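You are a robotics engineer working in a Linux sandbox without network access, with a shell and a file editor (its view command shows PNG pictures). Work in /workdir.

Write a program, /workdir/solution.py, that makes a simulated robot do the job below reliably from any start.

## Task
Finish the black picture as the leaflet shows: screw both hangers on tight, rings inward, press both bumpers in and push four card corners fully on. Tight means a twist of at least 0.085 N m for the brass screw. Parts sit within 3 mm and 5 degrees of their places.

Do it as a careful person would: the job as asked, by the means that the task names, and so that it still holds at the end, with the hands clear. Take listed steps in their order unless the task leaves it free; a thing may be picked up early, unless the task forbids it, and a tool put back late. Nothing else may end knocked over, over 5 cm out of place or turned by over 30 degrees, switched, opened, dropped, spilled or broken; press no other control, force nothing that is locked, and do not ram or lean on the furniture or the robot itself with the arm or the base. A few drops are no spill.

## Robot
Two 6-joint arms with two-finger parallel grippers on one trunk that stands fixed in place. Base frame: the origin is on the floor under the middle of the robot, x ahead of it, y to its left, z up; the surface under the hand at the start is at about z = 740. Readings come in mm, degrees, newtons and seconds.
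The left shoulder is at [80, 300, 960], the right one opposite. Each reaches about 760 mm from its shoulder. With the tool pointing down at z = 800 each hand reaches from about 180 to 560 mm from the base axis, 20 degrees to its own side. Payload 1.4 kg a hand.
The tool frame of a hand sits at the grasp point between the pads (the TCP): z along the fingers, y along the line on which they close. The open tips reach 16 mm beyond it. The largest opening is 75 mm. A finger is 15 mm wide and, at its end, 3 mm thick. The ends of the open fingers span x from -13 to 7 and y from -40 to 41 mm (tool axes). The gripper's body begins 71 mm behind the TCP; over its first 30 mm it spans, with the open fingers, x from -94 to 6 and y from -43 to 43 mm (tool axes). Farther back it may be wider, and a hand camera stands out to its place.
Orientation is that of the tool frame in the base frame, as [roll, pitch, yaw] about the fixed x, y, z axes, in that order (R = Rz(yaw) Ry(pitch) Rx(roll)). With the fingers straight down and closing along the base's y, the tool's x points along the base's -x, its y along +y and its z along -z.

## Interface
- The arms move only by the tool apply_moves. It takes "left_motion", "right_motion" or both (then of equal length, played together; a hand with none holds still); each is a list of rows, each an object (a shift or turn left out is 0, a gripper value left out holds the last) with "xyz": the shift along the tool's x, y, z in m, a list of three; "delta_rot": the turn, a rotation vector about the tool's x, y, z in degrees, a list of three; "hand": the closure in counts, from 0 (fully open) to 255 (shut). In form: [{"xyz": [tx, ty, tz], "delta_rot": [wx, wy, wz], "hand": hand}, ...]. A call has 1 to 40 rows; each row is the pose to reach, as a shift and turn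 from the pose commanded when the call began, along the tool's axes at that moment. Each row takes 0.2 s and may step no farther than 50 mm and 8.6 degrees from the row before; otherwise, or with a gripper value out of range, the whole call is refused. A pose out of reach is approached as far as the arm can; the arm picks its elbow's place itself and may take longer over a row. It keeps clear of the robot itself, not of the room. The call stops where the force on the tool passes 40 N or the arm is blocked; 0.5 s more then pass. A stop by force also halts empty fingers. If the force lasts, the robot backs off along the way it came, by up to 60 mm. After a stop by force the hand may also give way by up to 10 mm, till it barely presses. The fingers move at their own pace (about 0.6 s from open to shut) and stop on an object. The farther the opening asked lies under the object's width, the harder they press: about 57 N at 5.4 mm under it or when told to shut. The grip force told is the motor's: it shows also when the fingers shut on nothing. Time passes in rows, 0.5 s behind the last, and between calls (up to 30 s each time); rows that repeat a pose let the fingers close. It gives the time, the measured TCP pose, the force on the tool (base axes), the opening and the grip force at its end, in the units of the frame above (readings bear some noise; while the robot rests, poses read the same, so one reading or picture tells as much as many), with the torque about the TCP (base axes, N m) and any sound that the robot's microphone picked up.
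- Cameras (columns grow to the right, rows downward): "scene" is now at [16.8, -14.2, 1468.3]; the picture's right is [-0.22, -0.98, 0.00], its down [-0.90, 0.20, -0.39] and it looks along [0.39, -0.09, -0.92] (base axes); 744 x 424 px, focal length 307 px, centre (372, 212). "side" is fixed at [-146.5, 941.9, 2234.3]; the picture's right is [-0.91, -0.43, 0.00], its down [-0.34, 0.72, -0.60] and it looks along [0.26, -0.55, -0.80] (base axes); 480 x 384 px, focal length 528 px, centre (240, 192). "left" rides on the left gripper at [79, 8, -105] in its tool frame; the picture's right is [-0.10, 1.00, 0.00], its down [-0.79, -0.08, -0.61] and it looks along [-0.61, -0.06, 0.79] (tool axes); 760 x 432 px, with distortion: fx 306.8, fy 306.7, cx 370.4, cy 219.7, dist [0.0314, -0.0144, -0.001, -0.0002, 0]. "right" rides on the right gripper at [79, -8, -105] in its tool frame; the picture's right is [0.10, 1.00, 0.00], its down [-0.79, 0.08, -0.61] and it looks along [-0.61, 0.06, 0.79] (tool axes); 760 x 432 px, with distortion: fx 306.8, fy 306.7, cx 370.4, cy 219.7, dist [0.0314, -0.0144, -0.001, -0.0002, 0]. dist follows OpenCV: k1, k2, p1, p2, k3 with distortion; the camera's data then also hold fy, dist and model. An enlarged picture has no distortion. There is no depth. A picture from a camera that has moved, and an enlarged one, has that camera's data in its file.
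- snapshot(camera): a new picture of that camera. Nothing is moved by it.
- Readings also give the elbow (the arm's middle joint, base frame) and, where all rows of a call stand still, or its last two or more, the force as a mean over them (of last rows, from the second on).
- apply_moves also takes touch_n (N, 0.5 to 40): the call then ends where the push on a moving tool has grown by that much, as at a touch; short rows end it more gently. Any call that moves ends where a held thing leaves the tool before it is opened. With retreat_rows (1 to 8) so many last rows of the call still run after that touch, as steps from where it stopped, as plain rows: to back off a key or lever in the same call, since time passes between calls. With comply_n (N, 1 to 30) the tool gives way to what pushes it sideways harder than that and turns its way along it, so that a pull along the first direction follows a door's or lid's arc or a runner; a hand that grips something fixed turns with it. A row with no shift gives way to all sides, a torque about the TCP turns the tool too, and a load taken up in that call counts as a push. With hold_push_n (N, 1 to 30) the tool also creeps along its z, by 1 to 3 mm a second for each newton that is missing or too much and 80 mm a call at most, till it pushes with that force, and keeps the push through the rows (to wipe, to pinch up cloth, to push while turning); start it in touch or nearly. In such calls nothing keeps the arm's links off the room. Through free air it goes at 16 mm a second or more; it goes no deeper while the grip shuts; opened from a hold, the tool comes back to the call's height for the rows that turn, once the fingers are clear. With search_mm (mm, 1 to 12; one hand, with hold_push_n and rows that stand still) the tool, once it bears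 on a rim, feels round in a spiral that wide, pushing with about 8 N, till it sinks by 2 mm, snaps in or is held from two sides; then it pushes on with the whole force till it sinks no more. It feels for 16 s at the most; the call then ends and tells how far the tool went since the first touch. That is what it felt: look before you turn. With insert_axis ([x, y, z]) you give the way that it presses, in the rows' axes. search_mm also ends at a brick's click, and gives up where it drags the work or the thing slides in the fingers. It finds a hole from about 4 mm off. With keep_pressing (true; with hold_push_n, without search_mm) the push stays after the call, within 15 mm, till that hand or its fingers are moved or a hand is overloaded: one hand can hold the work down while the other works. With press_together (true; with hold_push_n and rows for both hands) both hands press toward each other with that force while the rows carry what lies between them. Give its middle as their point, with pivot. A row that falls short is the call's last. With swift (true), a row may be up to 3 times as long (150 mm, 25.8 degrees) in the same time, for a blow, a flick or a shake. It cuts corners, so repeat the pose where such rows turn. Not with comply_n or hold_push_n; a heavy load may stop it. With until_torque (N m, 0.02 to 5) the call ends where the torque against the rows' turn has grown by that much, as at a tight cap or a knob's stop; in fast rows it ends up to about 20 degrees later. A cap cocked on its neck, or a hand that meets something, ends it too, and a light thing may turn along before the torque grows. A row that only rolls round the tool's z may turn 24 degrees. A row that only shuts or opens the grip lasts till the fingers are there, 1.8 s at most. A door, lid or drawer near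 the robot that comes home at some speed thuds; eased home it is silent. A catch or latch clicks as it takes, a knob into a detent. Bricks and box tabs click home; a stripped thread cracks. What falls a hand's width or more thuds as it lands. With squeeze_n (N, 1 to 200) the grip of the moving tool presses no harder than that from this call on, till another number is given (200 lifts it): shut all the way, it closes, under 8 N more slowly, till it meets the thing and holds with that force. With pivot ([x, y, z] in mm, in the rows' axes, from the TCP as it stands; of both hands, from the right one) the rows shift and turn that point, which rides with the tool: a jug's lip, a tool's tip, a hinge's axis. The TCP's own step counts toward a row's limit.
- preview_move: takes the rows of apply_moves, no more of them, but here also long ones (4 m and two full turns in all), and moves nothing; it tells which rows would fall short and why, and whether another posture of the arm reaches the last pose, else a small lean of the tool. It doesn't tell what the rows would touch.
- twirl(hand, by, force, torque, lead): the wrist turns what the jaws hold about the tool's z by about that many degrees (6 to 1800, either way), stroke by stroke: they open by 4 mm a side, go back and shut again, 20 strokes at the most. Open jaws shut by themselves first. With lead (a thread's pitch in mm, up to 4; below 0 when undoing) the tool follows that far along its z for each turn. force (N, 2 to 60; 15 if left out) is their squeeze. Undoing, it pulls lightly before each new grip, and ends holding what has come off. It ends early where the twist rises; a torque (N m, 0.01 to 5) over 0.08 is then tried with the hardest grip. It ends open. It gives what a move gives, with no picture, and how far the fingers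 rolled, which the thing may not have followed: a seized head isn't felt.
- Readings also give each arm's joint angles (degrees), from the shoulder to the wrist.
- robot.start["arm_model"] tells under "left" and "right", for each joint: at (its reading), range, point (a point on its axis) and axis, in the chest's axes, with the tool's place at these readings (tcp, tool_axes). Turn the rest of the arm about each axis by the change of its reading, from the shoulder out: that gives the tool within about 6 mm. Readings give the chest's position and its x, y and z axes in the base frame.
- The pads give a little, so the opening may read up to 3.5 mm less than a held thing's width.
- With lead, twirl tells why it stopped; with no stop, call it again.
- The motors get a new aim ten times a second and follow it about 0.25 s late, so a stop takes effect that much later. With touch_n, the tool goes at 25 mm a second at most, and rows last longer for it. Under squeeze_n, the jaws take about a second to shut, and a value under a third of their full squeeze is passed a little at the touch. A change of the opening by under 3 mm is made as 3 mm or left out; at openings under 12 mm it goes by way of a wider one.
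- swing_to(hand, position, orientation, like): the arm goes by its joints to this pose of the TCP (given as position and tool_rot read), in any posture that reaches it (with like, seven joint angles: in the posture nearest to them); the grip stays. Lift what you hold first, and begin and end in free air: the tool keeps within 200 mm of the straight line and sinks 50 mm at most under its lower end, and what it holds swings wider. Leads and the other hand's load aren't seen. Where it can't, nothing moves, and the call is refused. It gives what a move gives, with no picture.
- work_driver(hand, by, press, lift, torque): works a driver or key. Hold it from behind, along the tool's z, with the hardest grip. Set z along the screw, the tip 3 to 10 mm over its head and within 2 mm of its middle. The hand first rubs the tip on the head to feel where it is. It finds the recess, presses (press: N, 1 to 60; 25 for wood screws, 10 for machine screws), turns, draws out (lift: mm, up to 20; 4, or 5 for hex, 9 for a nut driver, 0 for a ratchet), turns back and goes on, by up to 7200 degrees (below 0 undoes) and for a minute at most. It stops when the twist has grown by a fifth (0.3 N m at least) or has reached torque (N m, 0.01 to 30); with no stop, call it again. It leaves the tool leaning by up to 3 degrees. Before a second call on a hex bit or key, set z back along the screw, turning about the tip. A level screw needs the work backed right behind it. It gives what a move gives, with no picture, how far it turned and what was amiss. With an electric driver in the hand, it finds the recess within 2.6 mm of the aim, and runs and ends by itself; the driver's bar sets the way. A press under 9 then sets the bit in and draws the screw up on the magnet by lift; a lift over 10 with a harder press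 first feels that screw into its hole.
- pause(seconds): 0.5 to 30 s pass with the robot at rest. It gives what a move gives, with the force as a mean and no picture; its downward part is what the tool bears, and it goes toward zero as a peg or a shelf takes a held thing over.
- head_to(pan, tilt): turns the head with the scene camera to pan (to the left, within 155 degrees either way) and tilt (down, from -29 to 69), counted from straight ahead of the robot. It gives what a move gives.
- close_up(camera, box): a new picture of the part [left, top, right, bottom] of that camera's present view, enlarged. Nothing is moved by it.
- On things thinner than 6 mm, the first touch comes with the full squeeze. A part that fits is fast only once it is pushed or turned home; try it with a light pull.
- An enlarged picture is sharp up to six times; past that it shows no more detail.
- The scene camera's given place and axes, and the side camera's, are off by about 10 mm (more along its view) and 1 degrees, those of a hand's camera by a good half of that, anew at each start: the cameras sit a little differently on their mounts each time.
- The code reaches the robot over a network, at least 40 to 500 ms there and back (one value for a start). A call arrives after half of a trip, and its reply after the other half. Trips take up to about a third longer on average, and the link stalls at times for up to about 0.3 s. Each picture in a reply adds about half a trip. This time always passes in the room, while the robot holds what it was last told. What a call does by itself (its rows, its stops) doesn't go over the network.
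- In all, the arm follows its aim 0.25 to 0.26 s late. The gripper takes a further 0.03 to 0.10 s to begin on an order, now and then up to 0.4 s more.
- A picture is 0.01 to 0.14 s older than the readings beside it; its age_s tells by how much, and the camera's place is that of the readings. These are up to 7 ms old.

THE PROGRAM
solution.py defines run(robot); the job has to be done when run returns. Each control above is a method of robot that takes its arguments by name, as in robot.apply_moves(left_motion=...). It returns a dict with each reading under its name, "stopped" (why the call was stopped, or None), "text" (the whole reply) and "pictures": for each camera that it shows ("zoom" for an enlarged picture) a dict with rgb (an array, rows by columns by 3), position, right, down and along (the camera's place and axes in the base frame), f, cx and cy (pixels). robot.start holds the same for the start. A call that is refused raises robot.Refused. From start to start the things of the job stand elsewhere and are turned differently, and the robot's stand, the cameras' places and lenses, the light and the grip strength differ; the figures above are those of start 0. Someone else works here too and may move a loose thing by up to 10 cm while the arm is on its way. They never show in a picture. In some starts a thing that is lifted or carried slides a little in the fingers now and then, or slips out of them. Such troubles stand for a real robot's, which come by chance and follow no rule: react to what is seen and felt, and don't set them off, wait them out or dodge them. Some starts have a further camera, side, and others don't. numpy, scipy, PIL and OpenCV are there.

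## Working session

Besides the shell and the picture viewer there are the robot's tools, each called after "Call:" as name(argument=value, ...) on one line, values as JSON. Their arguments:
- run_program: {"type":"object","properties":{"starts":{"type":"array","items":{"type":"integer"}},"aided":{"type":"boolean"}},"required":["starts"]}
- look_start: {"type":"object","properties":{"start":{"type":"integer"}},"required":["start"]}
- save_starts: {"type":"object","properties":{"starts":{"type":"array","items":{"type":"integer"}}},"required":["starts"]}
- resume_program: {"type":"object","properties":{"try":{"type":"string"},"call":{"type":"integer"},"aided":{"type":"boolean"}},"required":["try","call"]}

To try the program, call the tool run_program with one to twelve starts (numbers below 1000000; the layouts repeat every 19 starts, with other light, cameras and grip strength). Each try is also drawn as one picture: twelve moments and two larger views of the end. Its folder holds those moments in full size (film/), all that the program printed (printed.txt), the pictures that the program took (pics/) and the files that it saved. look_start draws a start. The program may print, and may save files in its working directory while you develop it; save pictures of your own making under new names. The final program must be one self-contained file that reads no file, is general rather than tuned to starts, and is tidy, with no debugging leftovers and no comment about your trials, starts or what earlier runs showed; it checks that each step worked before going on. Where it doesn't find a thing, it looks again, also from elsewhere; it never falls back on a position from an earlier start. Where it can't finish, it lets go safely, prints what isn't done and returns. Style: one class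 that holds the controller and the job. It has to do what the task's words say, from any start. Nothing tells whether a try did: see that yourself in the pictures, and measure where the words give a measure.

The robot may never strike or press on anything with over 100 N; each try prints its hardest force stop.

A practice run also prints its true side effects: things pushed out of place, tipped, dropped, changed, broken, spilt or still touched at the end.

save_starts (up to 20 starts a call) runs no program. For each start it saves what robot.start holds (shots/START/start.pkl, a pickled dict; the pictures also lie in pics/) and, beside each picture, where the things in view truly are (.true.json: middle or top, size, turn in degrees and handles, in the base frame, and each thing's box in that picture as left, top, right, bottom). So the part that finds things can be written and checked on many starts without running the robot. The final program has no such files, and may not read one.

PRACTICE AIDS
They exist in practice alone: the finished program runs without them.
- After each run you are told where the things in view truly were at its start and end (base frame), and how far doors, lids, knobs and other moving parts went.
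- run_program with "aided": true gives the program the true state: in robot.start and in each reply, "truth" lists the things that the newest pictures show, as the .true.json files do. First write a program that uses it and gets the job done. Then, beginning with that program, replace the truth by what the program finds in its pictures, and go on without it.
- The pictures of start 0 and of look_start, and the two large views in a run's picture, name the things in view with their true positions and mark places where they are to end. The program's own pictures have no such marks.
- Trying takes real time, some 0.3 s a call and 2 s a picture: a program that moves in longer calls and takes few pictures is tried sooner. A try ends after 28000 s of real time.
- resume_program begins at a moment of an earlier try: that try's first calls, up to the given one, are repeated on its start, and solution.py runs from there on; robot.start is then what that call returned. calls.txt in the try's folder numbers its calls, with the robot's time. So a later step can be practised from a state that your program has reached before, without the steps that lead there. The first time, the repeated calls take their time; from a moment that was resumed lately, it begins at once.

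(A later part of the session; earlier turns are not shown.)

```bash
cd /workdir; cat src/d_motion.py src/e_look.py
```

```text
class PictureFitter:
    """The robot's controller and the job."""

    def __init__(self, robot):
        self.robot = robot
        self.reply = robot.start
        self.arms = [self.new_arm('right', -1), self.new_arm('left', 1)]
        self.lenses = dict(robot.start['pictures'])
        self.boxes = {}
        self.parts = []
        self.let_downs = []
        self.upset = False
        self.picture = None
        self.scene_pose = None
        self.random = np.random.default_rng(0)
        self.take_in(robot.start)

    # ------------------------------------------------------------ readings

    def new_arm(self, name, side):
        picture = self.robot.start['pictures'].get(name) or self.robot.snapshot(camera=name)['pictures'][name]
        read = self.read_pose(name)
        return Record(name=name, side=side, mount=inverse(read) @ self.given_pose(picture),
                      faults=FAULT_MEAN.copy(), sightings=[], finger_sighting=None, calibrated=False,
                      aim=arm_joints(side, read), slack=np.zeros(6), stiction=STICTION.copy(), held=None, grip=None,
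                      weight=0.0, pressing=np.zeros(6))

    @staticmethod
    def given_pose(picture):
        return pose_of(picture['position'], np.c_[picture['right'], picture['down'], picture['along']])

    def read_pose(self, name):
        axes = Rotation.from_euler('xyz', self.reply[name + '_tool_rot'], degrees=True).as_matrix()
        return pose_of(self.reply[name + '_position'], axes)

    def take_in(self, reply):
        self.reply = reply
        for arm in self.arms:
            arm.joints = arm_joints(arm.side, self.read_pose(arm.name))
            arm.opening = reply[arm.name + '_grip_width']
            arm.force = np.array(reply[arm.name + '_contact_force'])

    def other(self, arm):
        return self.arms[arm is self.arms[0]]

    def tool(self, arm, joints=None, faults=None, slack=0.0):
        """Where the tool truly is at these joint readings, by default the present ones."""
        faults = arm.faults if faults is None else faults
        joints, slack, pressing = (arm.joints, arm.slack[0], arm.pressing) if joints is None else (joints, slack, 0.0)
        true = joints + joint_errors(arm.side, faults, joints, slack, self.burden(arm, joints) + pressing)
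        return foot_pose(arm.side, faults) @ arm_frames(arm.side, true)[0]

    def camera(self, arm):
        """The true pose of the hand's camera in tool axes."""
        return arm.mount @ twist(arm.faults[MOUNT])

    def joints_for(self, arm, tool):
        """The joint readings at which the tool truly has this pose."""
        true = arm_joints(arm.side, inverse(foot_pose(arm.side, arm.faults)) @ tool)
        rough = true - joint_errors(arm.side, arm.faults, true)
        return true - joint_errors(arm.side, arm.faults, rough, 0.0, self.burden(arm, rough))

    # ------------------------------------------------------------ free space

    def set_box(self, name, pose, low, high):
        low, high = np.array(low, float), np.array(high, float)
        self.boxes[name] = (inverse(pose @ shift(*(low + high) / 2)), (high - low) / 2)

    @staticmethod
    def box_distance(box, points):
        beyond = np.abs(points @ box[0][:3, :3].T + box[0][:3, 3]) - box[1]
        outside = np.maximum(beyond, 0)
        deepest = np.maximum(np.maximum(beyond[..., 0], beyond[..., 1]), beyond[..., 2])
        return np.sqrt(np.einsum('...i,...i', outside, outside)) + np.minimum(deepest, 0)

    @staticmethod
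    def limit_margin(joints):
        return np.minimum(joints - JOINT_LOW, JOINT_HIGH - joints).min(-1)

    def spheres(self, arm, joints, opening=None):
        """Centres and radii of spheres over the hand, the wrist and, as the last seven, the forearm."""
        tool, _, elbow, wrist = arm_frames(arm.side, joints + joint_errors(arm.side, arm.faults, joints))
        hand = hand_spheres(arm.side, arm.opening if opening is None else opening)
        motors = np.array([(0, 0, 0, 48), (45, 0, -35, 38), (55, 0, -WRIST, 42)])
        forearm = np.linspace(elbow, wrist[..., :3, 3], 7, endpoint=False, axis=-2)
        centres = np.concatenate([carry(tool, hand[:, :3]), carry(wrist, motors[:, :3]), forearm], -2)
        return centres, np.r_[hand[:, 3], motors[:, 3], 55, 50, np.full(5, 42)]

    def obstacles(self, ignore=()):
        """The boxes round everything known, but for the named things."""
        boxes = [box for name, box in self.boxes.items() if name not in ignore]
        for part in self.parts:
            if part.name not in ignore and part.pose is not None and not any(arm.held is part for arm in self.arms):
                for points in filter(len, (part.model.pieces[0], np.vstack([np.zeros((0, 3))] + part.model.pieces[1:]))):
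                    axes = part.pose @ RING_PLANE if part.model is HANGER and len(points) > 8 else part.pose
                    local = carry(inverse(axes) @ part.pose, points)
                    boxes.append((inverse(axes @ shift(*(local.min(0) + local.max(0)) / 2)), np.ptp(local, axis=0) / 2))
        return boxes

    def clearance(self, arm, joints, opening=None, ignore=(), loaded=False, fine=False):
        """For each row of joints, how far the arm keeps from everything known; below 0 it doesn't fit.

        For fine work, the fingertips' distances count several times.
        """
        joints = np.atleast_2d(joints)
        result = np.full(len(joints), -99.0)
        valid = np.flatnonzero(self.limit_margin(joints) > 0)
        if len(valid) == 0:
            return result
        joints = joints[valid]
        centres, radii = self.spheres(arm, joints, opening)
        room = (self.box_distance(SHELF, centres) - radii).min(1)
        _, shoulder, elbow, _ = arm_frames(arm.side, joints)
        bulk = np.flatnonzero(radii[:-7] > 9)
        for point in [shoulder - (0, 0, 55), *np.linspace(shoulder, elbow, 5)]:
            room = np.minimum(room, (norm(centres[:, bulk] - point[:, None]) - radii[bulk] - 48).min(1))
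        bulk = np.flatnonzero(radii > 9)
        for point, radius in zip(*self.spheres(self.other(arm), self.other(arm).joints)):
            if radius > 25:
                room = np.minimum(room, (norm(centres[:, bulk] - point) - radii[bulk] - radius - 45).min(1))
        centres = carry(foot_pose(arm.side, arm.faults), centres)
        if loaded and arm.held:
            load = arm.held.model.few
            centres = np.concatenate([centres, carry(self.tool(arm, joints) @ arm.grip, load)], 1)
            radii = np.r_[radii, np.ones(len(load))]
        gain = np.clip(20 / radii, 1, 8) if fine else 1
        for box in self.obstacles(ignore):
            near = np.flatnonzero(self.box_distance(box, centres[:, [0, 46, 52, 58, -1]]).min(1) < 170)
            if len(near):
                room[near] = np.minimum(room[near], ((self.box_distance(box, centres[near]) - radii) * gain).min(1))
        result[valid] = room
        return result

    def in_sight(self, eyes, point, ignore=(), margin=3):
        """Which of the eyes see the point past everything known."""
        line = np.linspace(point + 12 * unit(eyes - point), eyes, 40, axis=-2)
        boxes = [SHELF] + [box for name, box in self.boxes.items() if name not in ignore]
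        return np.min([self.box_distance(box, line).min(-1) for box in boxes], 0) > margin

    def plan_path(self, arm, goal):
        """Joint waypoints from here to the goal that keep well clear of everything known."""
        ends = np.clip([arm.joints, goal], JOINT_LOW + 0.1, JOINT_HIGH - 0.1)
        end_tools = self.tool(arm, ends)
        end_room = self.clearance(arm, ends, loaded=True)
        random = np.random.default_rng(0)
        for margin, count in ((18, 60), (12, 200), (5, 400)):
            margin += 0 if arm.calibrated else 25
            lifted = self.joints_for(arm, shift(z=np.array([25.0, 60, 120]))[:, None] @ end_tools).reshape(-1, 6)
            drawn = self.joints_for(arm, end_tools @ shift(z=np.array([-40.0, -100]))[:, None]).reshape(-1, 6)
            between = ends[0] + (ends[1] - ends[0]) * random.random((count, 6))
            between += random.normal((0, -12, 0, 0, 0, 0), (15, 25, 30, 30, 20, 20), (count, 6)) * random.random((count, 1))
            nodes = np.vstack([lifted, drawn, between])
            free = (self.limit_margin(nodes) > 2) & (self.clearance(arm, nodes, loaded=True) > margin)
            nodes = np.vstack([ends, nodes[free]])
            cost = norm((nodes[:, None] - nodes) * (1.3, 1.2, 1, 1, 1, 1)) + 5
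            cost[np.diag_indices(len(nodes))] = 0
            passed = set()
            for _ in range(400):
                before = dijkstra(cost, indices=0, return_predecessors=True)[1]
                route = [1]
                while route[0] > 0:
                    route.insert(0, before[route[0]])
                if route[0] < 0:
                    break
                legs = [leg for leg in zip(route, route[1:]) if leg not in passed]
                if not legs:
                    return nodes[route]
                a, b = legs[-1]
                leg = np.linspace(nodes[a], nodes[b], int(cost[a, b] / 2.5) + 2)
                away = norm(self.tool(arm, leg)[:, None, :3, 3] - end_tools[:, :3, 3])
                wanted = np.minimum(margin, (end_room - 1.5 + 0.12 * away).min(1))
                if (self.clearance(arm, leg, loaded=True) >= wanted).all():
                    passed.add((a, b))
                else:
                    cost[a, b] = cost[b, a] = 0
        return None

    # ------------------------------------------------------------ moving

    def send(self, arm, aims, opening=None, **options):
        """Plays joint aims as rows. Tells whether they all ran."""
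        aims = np.clip(aims, JOINT_LOW + 0.3, JOINT_HIGH - 0.3)
        for first in range(0, len(aims), 40):
            batch = aims[first:first + 40]
            poses = inverse(arm_frames(arm.side, arm.aim)[0]) @ arm_frames(arm.side, batch)[0]
            rows = [{'xyz': (step[:3] / 1000).tolist(), 'delta_rot': step[3:].tolist()}
                    for step in gap(poses, np.eye(4)).round(4)]
            if opening is not None:
                rows[0]['hand'] = round(255 * (1 - opening / FULL_OPENING))
            self.take_in(self.robot.apply_moves(**{arm.name + '_motion': rows}, **options))
            if self.reply['stopped'] or 'out of reach' in self.reply['text']:
                arm.aim, arm.slack, arm.pressing = arm.joints, np.zeros(6), np.zeros(6)
                return False
            arm.aim = batch[-1]
        return True

    def rows_along(self, arm, waypoints, stride):
        """Joint rows along the waypoints that start and end gently, stride mm apart at the most."""
        fine = np.vstack([np.linspace(a, b, 30) for a, b in zip(waypoints, waypoints[1:])])
        poses = arm_frames(arm.side, fine)[0]
        steps = gap(poses[1:], poses[:-1])
        spent = np.r_[0, np.cumsum(np.maximum(norm(steps[:, :3]) / stride, norm(steps[:, 3:]) / min(7, stride / 2)))]
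        ease = min(0.4, spent[-1] / 4)
        marks = np.linspace(ease, spent[-1] - ease, int(np.ceil(spent[-1] - 2 * ease)) + 1)
        marks = np.r_[marks, spent[-1]] if spent[-1] > 1 else spent[-1:]
        return np.array([np.interp(marks, spent, column) for column in fine.T]).T

    @staticmethod
    def burden(arm, joints):
        """The joint torques that bear the load in the hand."""
        if not arm.weight:
            return np.zeros(6)
        return force_torques(arm.side, joints, carry(arm.grip, arm.held.model.middle), (0, 0, arm.weight))

    def droop(self, arm, joints):
        """By how much the joints must aim beyond their place to bear the load in the hand."""
        return self.burden(arm, joints) / STIFFNESS

    def push(self, arm, tool, point, force, stride=10.0, hold=0):
        """Aims the joints so that the tool, were it at this pose, would press with the force at its point."""
        joints = self.joints_for(arm, tool)
        arm.pressing = force_torques(arm.side, joints, point, np.array(force, float))
        aim = joints + self.droop(arm, joints) + arm.pressing * (1 / STIFFNESS + np.r_[0, arm.faults[SAG], 0])
        return self.send(arm, np.vstack([self.rows_along(arm, [arm.aim, aim], stride)] + [aim] * hold))

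    def follow(self, arm, rows, opening=None, learn=1.0):
        """Takes the joints through the rows, aiming ahead of each joint by its friction.

        Learn is the share of the lag at the end that later aims make up for: none where the way may end in a touch.
        """
        slacks, slack, before = [], arm.slack, arm.joints
        for row in rows:
            slack, before = np.where(np.abs(row - before) > 0.015, np.sign(row - before), slack), row
            slacks.append(slack)
        aims = rows + np.array(slacks) * arm.stiction + self.droop(arm, rows)
        lead_in = self.rows_along(arm, [arm.aim, aims[0]], 40)[:-1]
        reversed_by, arm.pressing = slack - arm.slack, np.zeros(6)
        if not self.send(arm, np.vstack([lead_in, aims, aims[-1], aims[-1]]), opening):
            return False
        arm.slack = slack
        lag = rows[-1] - arm.joints
        if np.abs(lag).max() < 3:
            arm.stiction = np.clip(arm.stiction + 0.03 * learn * np.clip(lag, -0.4, 0.4) * reversed_by, 0.08, 0.8)
            arm.aim = arm.aim + learn * (arm.joints + slack * arm.stiction + self.droop(arm, arm.joints) - arm.aim)
        return True

    def travel(self, arm, goal, opening=None):
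        """Goes to the joint goal by a free way."""
        path = self.plan_path(arm, goal)
        return path is not None and self.follow(arm, self.rows_along(arm, path, 36 if arm.held else 42), opening)

    def glide(self, arm, *tools, stride=12.0, opening=None, learn=1.0):
        """Goes in straight lines through the tool poses."""
        tools = [self.tool(arm), *tools]
        poses = [stepped(a, gap(b, a) * share) for a, b in zip(tools, tools[1:]) for share in (0.25, 0.5, 0.75, 1)]
        path = np.vstack([arm.joints, self.joints_for(arm, np.array(poses))])
        return self.follow(arm, self.rows_along(arm, path, stride), opening, learn)

    def swoop(self, arm, tool, point, height, learn):
        """Comes down to that height over the tool pose, turning a little about the point so that no joint sticks."""
        end = shift(z=height) @ tool
        out = unit(arm_frames(arm.side, arm.joints)[3][:3, 3] * (1, 1, 0) - (80, 300 * arm.side, 0))
        twists = [np.r_[0, 0, 12, 2 * out + pitch * np.cross((0, 0, 1), out) + (0, 0, 2)] for pitch in (1, -1)]
        starts = np.array([stepped(tool @ shift(*point), step) for step in twists]) @ shift(*-point)
        turns = np.abs(self.joints_for(arm, starts) - self.joints_for(arm, tool))[:, 1:4].min(1)
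        return self.glide(arm, starts[turns.argmax()], end, stride=2.2, learn=learn)

    def settle(self, arm, tool, point, tolerance, weights=(1, 1, 0.4)):
        """Nudges the tool until its point (tool axes) is where it would be at the given pose. Gives the error left."""
        goal, weights = tool @ shift(*point), np.r_[weights, 0.25, 0.25, 0.25]
        for attempt in range(20):
            error = gap(goal, self.tool(arm) @ shift(*point)) * weights
            if max(norm(error[:3]), 1.5 * norm(error[3:])) < tolerance * (1 + attempt / 16) or attempt == 19:
                return norm(error[:3])
            poses = self.tool(arm, arm.joints + np.vstack([np.zeros(6), 0.1 * np.eye(6)])) @ shift(*point)
            slopes = (gap(poses[1:], poses[0]) * weights * 10).T
            aim = arm.aim + 0.8 * np.linalg.solve(slopes.T @ slopes + 0.08 * np.eye(6), slopes.T @ error)
            if np.abs(aim - arm.joints - self.droop(arm, arm.joints)).max() > 2.5:
                return norm(error[:3])
            self.send(arm, np.array([aim, aim]))

    def nudge(self, arm, step, stride=2.5):
        """Shifts the aim by a small step from where it is."""
        change = self.joints_for(arm, shift(*step) @ self.tool(arm)) - self.joints_for(arm, self.tool(arm))
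        return self.send(arm, self.rows_along(arm, [arm.aim, arm.aim + change], stride))

    def set_jaws(self, arm, opening, squeeze=200.0):
        self.send(arm, np.array([arm.aim] * 2), min(opening, FULL_OPENING), squeeze_n=squeeze)

    def park(self, arm):
        """Folds the arm away, out of the scene camera's view and the other arm's way."""
        rest = np.array([52.0 * arm.side, -22, 112, 84, 0, -20 * arm.side])
        return np.abs(arm.joints - rest).max() < 4 or self.travel(arm, rest) or self.travel(arm, rest)

    # ------------------------------------------------------------ cameras

    def look(self, arm=None, points=None):
        """A view from the hand's camera or, with no arm, the scene camera; enlarged round the points."""
        name = arm.name if arm else 'scene'
        pose = self.tool(arm) @ self.camera(arm) if arm else self.scene_pose
        if points is None:
            picture = self.lenses[name] = self.robot.snapshot(camera=name)['pictures'][name]
        else:
            whole = view_of(self.lenses[name], pose)
            pixels, size = project(whole, points), np.array(whole.image.shape[1::-1])
            pixels = np.clip(pixels, 0, size)
            half = size / 2 * np.clip((np.ptp(pixels, axis=0) / size).max(), 1 / 6, 0.95)
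            centre = np.clip((pixels.min(0) + pixels.max(0)) / 2, half, size - half)
            box = np.rint(np.r_[centre - half, centre + half]).astype(int).tolist()
            picture = self.robot.close_up(camera=name, box=box)['pictures']['zoom']
        view = view_of(picture, self.given_pose(picture) if pose is None else pose)
        if arm:
            fingers = [(FINGER + (0, arm.opening / 2, 0)) * (1, sign, 1) for sign in (1, -1)]
            hide(view, [carry(self.tool(arm), piece) for piece in fingers + [PALM]], 2 if arm.finger_sighting else 12)
        return view

    def look_at(self, arm, point, reach):
        return self.look(arm, point + reach * np.vstack([np.eye(3), -np.eye(3), 0.58 * brick(*[(-1, 1)] * 3)]))

    def viewpoints(self, arm, point, distances, rise, ignore=()):
        """Free joint postures at which the hand's camera sees the point, rise degrees above its axis."""
        bearing, slope, roll, distance = (grid.ravel() for grid in np.meshgrid(
            np.arange(-180.0, 180, 20), np.arange(0.0, 66, 13), (-25.0, 0, 25), distances))
        cameras = (shift(*point) @ turn('z', bearing) @ turn('x', 180 - slope) @ turn('z', roll)
                   @ shift(z=-distance) @ turn('x', -rise))
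        joints = self.joints_for(arm, cameras @ inverse(self.camera(arm)))
        good = np.flatnonzero(self.limit_margin(joints) > 5)
        good = good[self.clearance(arm, joints[good]) > (12 if arm.calibrated else 45)]
        good = good[self.in_sight(cameras[good, :3, 3], point, ignore)]
        return joints[good], cameras[good]

    @staticmethod
    def effort(arm, joints):
        return norm(joints - arm.joints)

    # ------------------------------------------------------------ calibration

    def sight_picture(self, arm):
        """Measures where the hand's camera sees the picture, and corrects the arm's model by it."""
        view = self.look(arm, carry(self.picture, 1.1 * PICTURE.points) if arm.sightings else None)
        guesses = [stepped(self.picture, (0, 0, z, 0, 0, yaw)) for z in range(-24, 25, 12) for yaw in range(-9, 10, 3)]
        starts = [self.picture] + [match[1] for match in search(view, PICTURE, guesses, 60, 3.0, 5)]
        fit = max((align(view, PICTURE, start, spread(20, 20, 20, 6, 6, 6), (18, 12, 8, 5, 3, 2)) for start in starts),
                  key=lambda fit: fit.score)
        if fit.score < 0.65 or fit.seen < 0.4:
            return False
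        arm.sightings.append(Record(joints=arm.joints, slack=arm.slack[0], seen=inverse(view.pose) @ fit.pose,
                                    place=self.picture, weight=whitener(fit.doubt + ARM_SCATTER)))
        self.fit_faults(arm)
        return True

    def sight_fingers(self, arm):
        """Measures where the hand's camera sees its own open fingertips."""
        view = self.look(arm, carry(self.tool(arm), brick((-5, 15), (-58, 58), (0, 20))))
        view.pose, view.hidden[:] = arm.mount, 0
        starts = search(view, FINGERS, shift(*np.outer(arm.mount[:3, 3], np.arange(-0.18, 0.19, 0.012))), 24, 0.5, 3, 1)
        fit = max((align(view, FINGERS, start, spread(8, 8, 8, 1, 1, 1), (12, 8, 5, 3, 2)) for _, start in starts),
                  key=lambda fit: fit.score)
        if fit.score > 0.4:
            arm.finger_sighting = Record(seen=inverse(arm.mount) @ fit.pose,
                                         weight=whitener(fit.doubt + spread(0.05, 0.05, 0.05, 0.7, 1.5, 0.4)))
            self.fit_faults(arm)

    def fit_faults(self, arm):
        joints, slack, seen, place, weight = (np.array([getattr(sighting, key) for sighting in arm.sightings])
                                              for key in ('joints', 'slack', 'seen', 'place', 'weight'))

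        def misfit(faults):
            mount = arm.mount @ twist(faults[MOUNT])
            errors = gap(self.tool(arm, joints, faults, slack) @ mount @ seen, place)
            parts = [np.einsum('nij,nj->ni', weight, errors).ravel(), (faults - FAULT_MEAN) / FAULT_SPREAD]
            if arm.finger_sighting:
                parts.append(arm.finger_sighting.weight @ gap(mount @ arm.finger_sighting.seen, np.eye(4)))
            return np.concatenate(parts)

        arm.faults = least_squares(misfit, arm.faults, x_scale=FAULT_SPREAD, loss='soft_l1', f_scale=2.5,
                                   ftol=1e-4, max_nfev=30).x

    def calibrate(self, arm):
        """Learns the arm's faults from views of the picture in postures as unlike as may be."""
        self.park(self.other(arm))
        visited = []
        for _ in range(12):
            joints, cameras = self.viewpoints(arm, self.picture[:3, 3], (250.0, 310.0), 8)
            if visited:
                novelty = norm((joints[:, None] - visited) * (2, 1.5, 1, 1, 1.5, 0.7)).min(1)
                merit = np.minimum(novelty, 90) - 0.2 * self.effort(arm, joints)
            else:
                merit = -self.effort(arm, joints) - 200 * cameras[:, 2, 2]
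            visited.append(joints[merit.argmax()])
            if self.travel(arm, visited[-1], FULL_OPENING) and self.sight_picture(arm) and not arm.finger_sighting:
                self.sight_fingers(arm)
            arm.calibrated = len(arm.sightings) >= 3 and bool(arm.finger_sighting)
            if len(arm.sightings) >= 6 and arm.calibrated:
                break
        return arm.calibrated
```

```bash
cd /workdir; ./lg 040_start8 170 330 | cut -c1-210
```

```text
tip [-0.1 0.2] sight [0 -0.9 -0.4] [0.5 0.7] v 117
over [0 -1.5 -1] err [0.5 -0.8 3.5 0.1 0.1 -0.2] F [1.8 -0.1 -3.5] w 41.8 # 249
TRUTH driver shaft [35 84 19] None None -0.2 [0 0 1]
tip [1.5 -0.3] sight [0.6 -0.1 -0.8] [0.7 0.6] v 118
tip [0 -0.2] sight [0 -0.9 -0.4] [0.5 0.6] v 119
set [0 -0.1 -2.1] err [0.1 -0.1 -2.8 0.3 0.1 0] F [2.5 0.3 -1.5] w 41.8 # 252
TRUTH driver shaft [35 85 13] None None -0.2 [0 0 1]
5 err [1.4 -0.8 -0.7 -0.1 -0.3 -0.1] F [-0.8 -0.9 0.6] w 41.8 # 254
TRUTH driver shaft [35 85 13] None None -0.2 [0 0 1]
7 err [1.9 -1.5 -0.9 -0.1 -0.2 0] F [0.3 0.3 2.3] w 41.8 # 255
TRUTH driver shaft [35 85 13] None None -42.4 [0 0 1]
11 err [1.9 -1.3 -7.3 -0.4 0 0.1] F [2 0.9 5.3] w 41.8 # 259
TRUTH driver shaft [35 85 7] None None -1284.4 [0 0 1]
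>> #263 heard: click
11 err [1.8 -1.4 -12.3 -0.9 -0.3 2.1] F [1.9 -0.3 9.1] w 41.8 # 263
TRUTH brass screw [35 85 -3] 87.0 0
TRUTH brass screw [35 -85 7] 118.0 0
TRUTH driver shaft [35 85 2] None None -2290.9 [0 0 1]
untwist 2 err [-0.4 -1 1.2 -0.3 -0.2 2.3] F [1.1 0.2 -1.3] w 41.8 # 264
TRUTH driver shaft [35 85 2] None None -2290.9 [0 0 1]
up 12 err [-0.2 -1.1 3 -0.6 0.4 2.3] F [-0.7 -1.3 -6.9] w 41.8 # 265
TRUTH driver shaft [35 85 4] None None -2290.9 [0 0 1]
up 19 err [-0.4 0.1 15.6 -0.3 0.1 2.2] F [-0.4 0.8 -4] w 41.8 # 267
TRUTH driver shaft [36 85 16] None None -2290.9 [0 0 1]
up 26 err [-0.1 -0.6 23.1 -0.3 0.1 2.2] F [-0.6 0.4 -4.4] w 41.8 # 269
TRUTH driver shaft [36 85 24] None None -2290.9 [0 0 1]
TRUTH strap hanger [35 75 11] -91.0 0
TRUTH strap hanger [35 -76 11] 89.0 0
TRUTH brass screw [35 85 -3] 87.0 0
TRUTH brass screw [35 -85 7] 118.0 0
203:STEP tighten right screw # 270 456.9
tip [-2.9 -0.9] sight [0.6 -0.3 -0.8] [0.6 0.7] v 123
tip [-6.4 3.1] sight [0 -0.9 -0.4] [0.4 0.6] v 124
tip [-2.7 -1.8] sight [0.6 -0.3 -0.8] [0.6 0.7] v 125
tip [-10.3 7.5] sight [0 -0.9 -0.4] [0.5 0.6] v 126
over [10.2 -2.2 -9.1] err [4.5 -2.8 -1.4 -0.1 -0.2 -0.1] F [0.4 -0.7 -2.3] w 41.8 # 279
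TRUTH driver shaft [36 -86 18] None None -2290.9 [-0.1 0 1]
tip [-2.8 -0.6] sight [0.6 -0.3 -0.8] [0.6 0.5] v 127
tip [-6.1 -3.3] sight [0 -0.9 -0.4] [0.4 0.2] v 128
tip [-11.6 0.7] sight [0 -0.9 -0.4] [0.6 0.3] v 129
tip [-6 3.3] sight [0 -0.9 -0.4] [0.4 0.5] v 130
set [-3.4 1.1 0.2] err [0.9 -1.2 -4.9 -0.3 -0.2 -0.2] F [2.2 -0.2 -1.7] w 41.8 # 286
TRUTH driver shaft [32 -84 15] None None -2290.9 [-0.1 0 1]
tip [-2.6 -1.8] sight [0.6 -0.3 -0.8] [0.6 0.7] v 131
tip [-13.1 5.4] sight [0 -0.9 -0.4] [0.5 0.6] v 132
over [12.8 -3.7 -9.2] err [2.9 -2.1 4 -0.1 0 -0.3] F [1.1 -0.2 -2.9] w 41.8 # 289
TRUTH driver shaft [33 -84 24] None None -2290.9 [-0.1 0 1]
tip [-2.7 -1.1] sight [0.6 -0.3 -0.8] [0.6 0.5] v 133
tip [-6.2 3.6] sight [0 -0.9 -0.4] [0.4 0.6] v 134
set [-5.2 2.8 0.5] err [0.4 -0.5 -4.5 0.2 -0.1 -0.2] F [2.2 -0.4 -1.6] w 41.8 # 292
TRUTH driver shaft [30 -82 15] None None -2290.9 [-0.1 0 1]
tip [-2.8 -1.4] sight [0.6 -0.3 -0.8] [0.5 0.7] v 135
tip [-6.4 4] sight [0 -0.9 -0.4] [0.5 0.6] v 136
over [6.3 -0.1 -4.5] err [-5.4 2.8 9.4 0 -0.1 -0.3] F [2.3 -0.6 -3] w 41.8 # 295
TRUTH driver shaft [31 -84 25] None None -2290.9 [-0.1 0 1]
tip [-2.7 -2.2] sight [0.6 -0.3 -0.8] [0.6 0.7] v 137
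tip [-5.9 -2.5] sight [0 -0.9 -0.4] [0.6 0.6] v 138
set [4.4 -1.1 4.7] err [3.5 -0.2 -0.8 0 -0.8 -0.1] F [1.3 -0.6 -1.8] w 41.8 # 298
TRUTH driver shaft [40 -86 15] None None -2290.9 [-0.1 0 1]
tip [-2.8 -1] sight [0.6 -0.3 -0.8] [0.6 0.7] v 139
tip [-11 7.2] sight [0 -0.9 -0.4] [0.6 0.6] v 140
over [10.9 -2.4 -9.6] err [3.8 -3.1 -1.1 -0.1 0.2 0] F [1.4 0.2 -2.7] w 41.8 # 302
TRUTH driver shaft [35 -87 19] None None -2290.9 [-0.1 0 1]
tip [-2.2 -7.3] sight [0.6 -0.3 -0.8] [0.6 0.6] v 141
tip [-6.1 3.5] sight [0 -0.9 -0.4] [0.4 0.6] v 142
set [-3.4 0.4 3] err [1 -0.3 -5.3 0 -0.1 -0.2] F [1.7 0 -2.1] w 41.8 # 305
TRUTH driver shaft [32 -84 15] None None -2290.9 [-0.1 0 1]
tip [-2.8 -1.3] sight [0.6 -0.3 -0.8] [0.7 0.7] v 143
tip [-6.7 4.1] sight [0 -0.9 -0.4] [0.5 0.6] v 144
over [6.7 -0.3 -4.7] err [-4.9 1.9 9.5 0 0.2 0.2] F [0.2 -0.1 -2.9] w 41.8 # 308
TRUTH driver shaft [32 -84 25] None None -2290.9 [-0.1 0 1]
tip [-2.7 -0.9] sight [0.6 -0.3 -0.8] [0.7 0.7] v 145
tip [-6.2 3.2] sight [0 -0.9 -0.4] [0.5 0.6] v 146
set [5 -0.9 -0.5] err [4.3 -0.1 -1.2 0.1 -0.8 -0.1] F [0.9 -0.3 -2.6] w 41.8 # 311
TRUTH driver shaft [41 -86 14] None None -2290.9 [-0.1 0 1]
tip [-2.8 -1.1] sight [0.6 -0.3 -0.8] [0.6 0.7] v 147
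tip [-10.8 7.4] sight [0 -0.9 -0.4] [0.5 0.6] v 148
over [10.7 -2.3 -9.7] err [4.4 -2.8 -0.3 0 0 0] F [1.4 -1.1 -2.2] w 41.8 # 314
TRUTH driver shaft [35 -87 20] None None -2290.9 [-0.1 0 1]
tip [-2.8 -1.9] sight [0.6 -0.3 -0.8] [0.5 0.5] v 149
tip [-6.3 3.2] sight [0 -0.9 -0.4] [0.4 0.6] v 150
set [-4.6 1.7 0.8] err [0.2 0.2 -5.2 0.2 0.1 -0.2] F [2.2 -0.3 -2.1] w 41.8 # 317
TRUTH driver shaft [31 -83 15] None None -2290.9 [-0.1 0 1]
right screw: the bit does not find the recess
stow err [14.7 -6.8 70.3 -1.2 -3 -0.1] F [1.4 -2 1.5] w 41.8 # 325
stow err [8.8 -5.3 70.2 -1.1 -2.8 0.4] F [1.4 -0.9 2.5] w 41.8 # 328
stow err [14.1 -2.9 70.7 -1 -2.2 0.1] F [-0.2 -0.2 0.5] w 41.8 # 334
stow err [12.5 -0.2 70.1 -1.2 -2.5 0.3] F [0.3 -0.2 1.4] w 41.8 # 338
stow err [3.8 -0.7 69.9 -1.1 -2.1 -0.3] F [2.3 -1.8 3.4] w 41.8 # 343
stow err [16.5 1 70.5 -0.9 -2.8 0.3] F [1.7 -1.4 1] w 41.8 # 347
stow err [10.8 -10.6 70.4 -1.1 -2.5 -0.2] F [1.6 -1 1.4] w 41.8 # 351
stow err [9.1 -12.4 70.3 -1.3 -3 0.2] F [2.3 -1.9 0.6] w 41.8 # 356
stow err [16.4 -10.4 70.1 -0.9 -2.5 0.1] F [0.8 -0.8 2] w 41.8 # 367
stow err [14.1 5.5 70.2 -0.7 -2.8 0.2] F [1.7 -0.6 1.4] w 41.8 # 370
stow err [9.7 2.9 69.9 -1.3 -2.8 -0.1] F [1.7 -0.8 0.1] w 41.8 # 375
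stow err [18.6 6.4 70.1 -0.8 -3 0.3] F [1.6 -1.3 2.5] w 41.8 # 379
stow err [11.7 -16.1 70.6 -1.2 -2.5 0.3] F [1.5 -1 1.3] w 41.8 # 383
stow err [15.4 -16.5 70 -1.1 -3.8 0.6] F [3.3 -1.6 1] w 41.8 # 389
stow err [15.5 -15.4 70.7 -1 -2.5 -0.2] F [2.9 -2.1 0.3] w 41.8 # 391
right screw: the hole in the driver's block is not found
stow err [16.4 -4.3 70.1 -1 -3.1 0.3] F [1.8 -0.6 0.1] w 41.8 # 397
stow err [10.6 -7.5 69.8 -1.1 -3 0] F [1.3 -1 2.4] w 41.8 # 400
stow err [13.1 -4 70.6 -1.2 -2.2 0] F [1.6 -1.1 0.9] w 41.8 # 404
stow err [18 -0.5 70.2 -1.1 -3.3 0.3] F [1.1 -0.9 1.2] w 41.8 # 407
stow err [10.8 -1.4 69.9 -1.2 -3.3 -0.1] F [2.1 -0.6 1.4] w 41.8 # 413
stow err [18.9 0.4 70.6 -0.8 -2.9 0.3] F [2.5 -0.5 1] w 41.8 # 416
stow err [11.1 -9.7 70.3 -0.8 -2.7 -0.3] F [0.4 -0.8 2] w 41.8 # 419
stow err [8.9 -11.9 70.2 -1.5 -2.9 0.5] F [0.5 -0.3 2.4] w 41.8 # 425
stow err [15.8 -10.4 70.6 -1.2 -2.5 0.2] F [1.3 -1.7 1.3] w 41.8 # 430
stow err [19.1 3 69.8 -1.3 -3.4 -0.1] F [2.4 -0.9 1.5] w 41.8 # 434
stow err [9.7 3.1 69.8 -1.2 -2.9 -0.3] F [1.4 0.4 1.7] w 41.8 # 438
stow err [19.4 4.4 70.3 -1 -3 0] F [1.9 0.3 0.8] w 41.8 # 441
stow err [19 -19.3 70.3 -1.4 -3.2 0.2] F [2.2 -1.3 1.7] w 41.8 # 444
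stow err [3.5 -14.2 70.1 -0.8 -2.5 -0.4] F [0.8 -1.4 1.4] w 41.8 # 447
stow err [17 -16.9 70.4 -1.2 -2.6 0.2] F [0.1 -0.7 2] w 41.8 # 450
right screw: the hole in the driver's block is not found
stow err [14.1 -5.9 70.2 -1.2 -2.9 0.2] F [1.6 0 0.8] w 41.8 # 456
stow err [-10.4 1.7 55.9 0.1 0.4 -0.2] F [0.1 -0.7 -2.9] w 41.8 # 461
stow err [2.6 -0.2 25.9 -0.4 -2.2 0.2] F [-1.4 -0.5 5] w 41.8 # 462
299:STEP tighten right screw # 467 782.4
tip [4.4 1.8] sight [0.6 -0.3 -0.8] [0.7 0.7] v 154
tip [3.5 -1.4] sight [0 -0.9 -0.4] [0.6 0.6] v 155
tip [4.4 0.6] sight [0.6 -0.3 -0.8] [0.7 0.7] v 156
tip [-0.5 -1.8] sight [0 -0.9 -0.4] [0.6 0.7] v 157
over [0.3 -5.1 -1.6] err [4.5 -2.9 3.4 0 0 -0.1] F [1.4 0.3 -2] w 41.8 # 489
TRUTH driver shaft [35 -87 21] None None -2969.0 [0 0 1]
tip [4.3 0.8] sight [0.6 -0.3 -0.8] [0.7 0.6] v 158
tip [-2.5 -7.7] sight [0 -0.9 -0.4] [0.6 0.2] v 159
tip [-1.7 -6.2] sight [0 -0.9 -0.4] [0.6 0.2] v 160
tip [3.2 -9] sight [0 -0.9 -0.4] [0.7 0.3] v 161
tip [3.6 -7.7] sight [0 -0.9 -0.4] [0.6 0.2] v 162
set [-0.8 0.6 -2] err [2 -0.9 -3.1 -0.1 -0.4 -0.1] F [0.9 -0.7 -2.2] w 41.8 # 498
TRUTH driver shaft [33 -84 15] None None -2969.0 [0 0 1]
5 err [0.5 -1.3 -0.4 -0.1 -0.1 -0.1] F [0.2 -1.2 1] w 41.8 # 500
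TRUTH driver shaft [33 -84 15] None None -2969.0 [0 0 1]
7 err [1.5 -0.7 -0.6 -0.1 -0.2 0] F [2.2 -0.1 2.7] w 41.8 # 501
TRUTH driver shaft [34 -83 15] None None -3038.2 [0 0 1]
11 err [2.5 -3.2 -7.3 -0.6 -0.1 0] F [2 1 5.1] w 41.8 # 505
TRUTH driver shaft [35 -85 8] None None -3985.5 [0 0 1]
>> #510 heard: click
11 err [2.2 -3.1 -13.2 -1 -0.2 1.2] F [0.8 0 7.5] w 41.8 # 510
TRUTH brass screw [35.5 84.6 -3] 87.0 0
TRUTH brass screw [35.5 -85.4 -3] 73.0 0
TRUTH driver shaft [35.5 -85.4 2] None None -5252.5 [0 0 1]
untwist 2 err [-0.8 -1.3 0.9 -0.2 -0.1 1.8] F [0.1 0.3 -1.8] w 41.8 # 511
TRUTH driver shaft [35.5 -85.4 2] None None -5252.5 [0 0 1]
up 12 err [-0.5 -1.2 7.5 -0.2 0.5 1.9] F [1.3 -0.2 -3.9] w 41.8 # 512
TRUTH driver shaft [35.5 -85.4 9] None None -5252.5 [0 0 1]
```

```bash
cd /workdir; python3 dev/crop.py 4 1 420 040_start8 119 124 126 128 130 132 138 140 123 127 141 159; cat dev/crop.py
```

```text
import sys;sys.argv,A=sys.argv[:1],sys.argv[1:]
exec(open('/workdir/show.py').read().split("if __name__")[0])
ims=[];cols=int(A[0]);sc=float(A[1]);w=int(A[2])
for a in A[3:]:
    if '_' in a: d='runs/'+a;continue
    im=render(d,int(a.rstrip('r')),sc,a.endswith('r'));H,W=im.shape[:2];im=im[:,max(0,W//2-w//2):W//2+w//2].copy();cv2.putText(im,a,(2,24),0,.45,(0,255,255),1,cv2.LINE_AA);ims.append(im)
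tile(ims,cols,'/tmp/m.png')
```

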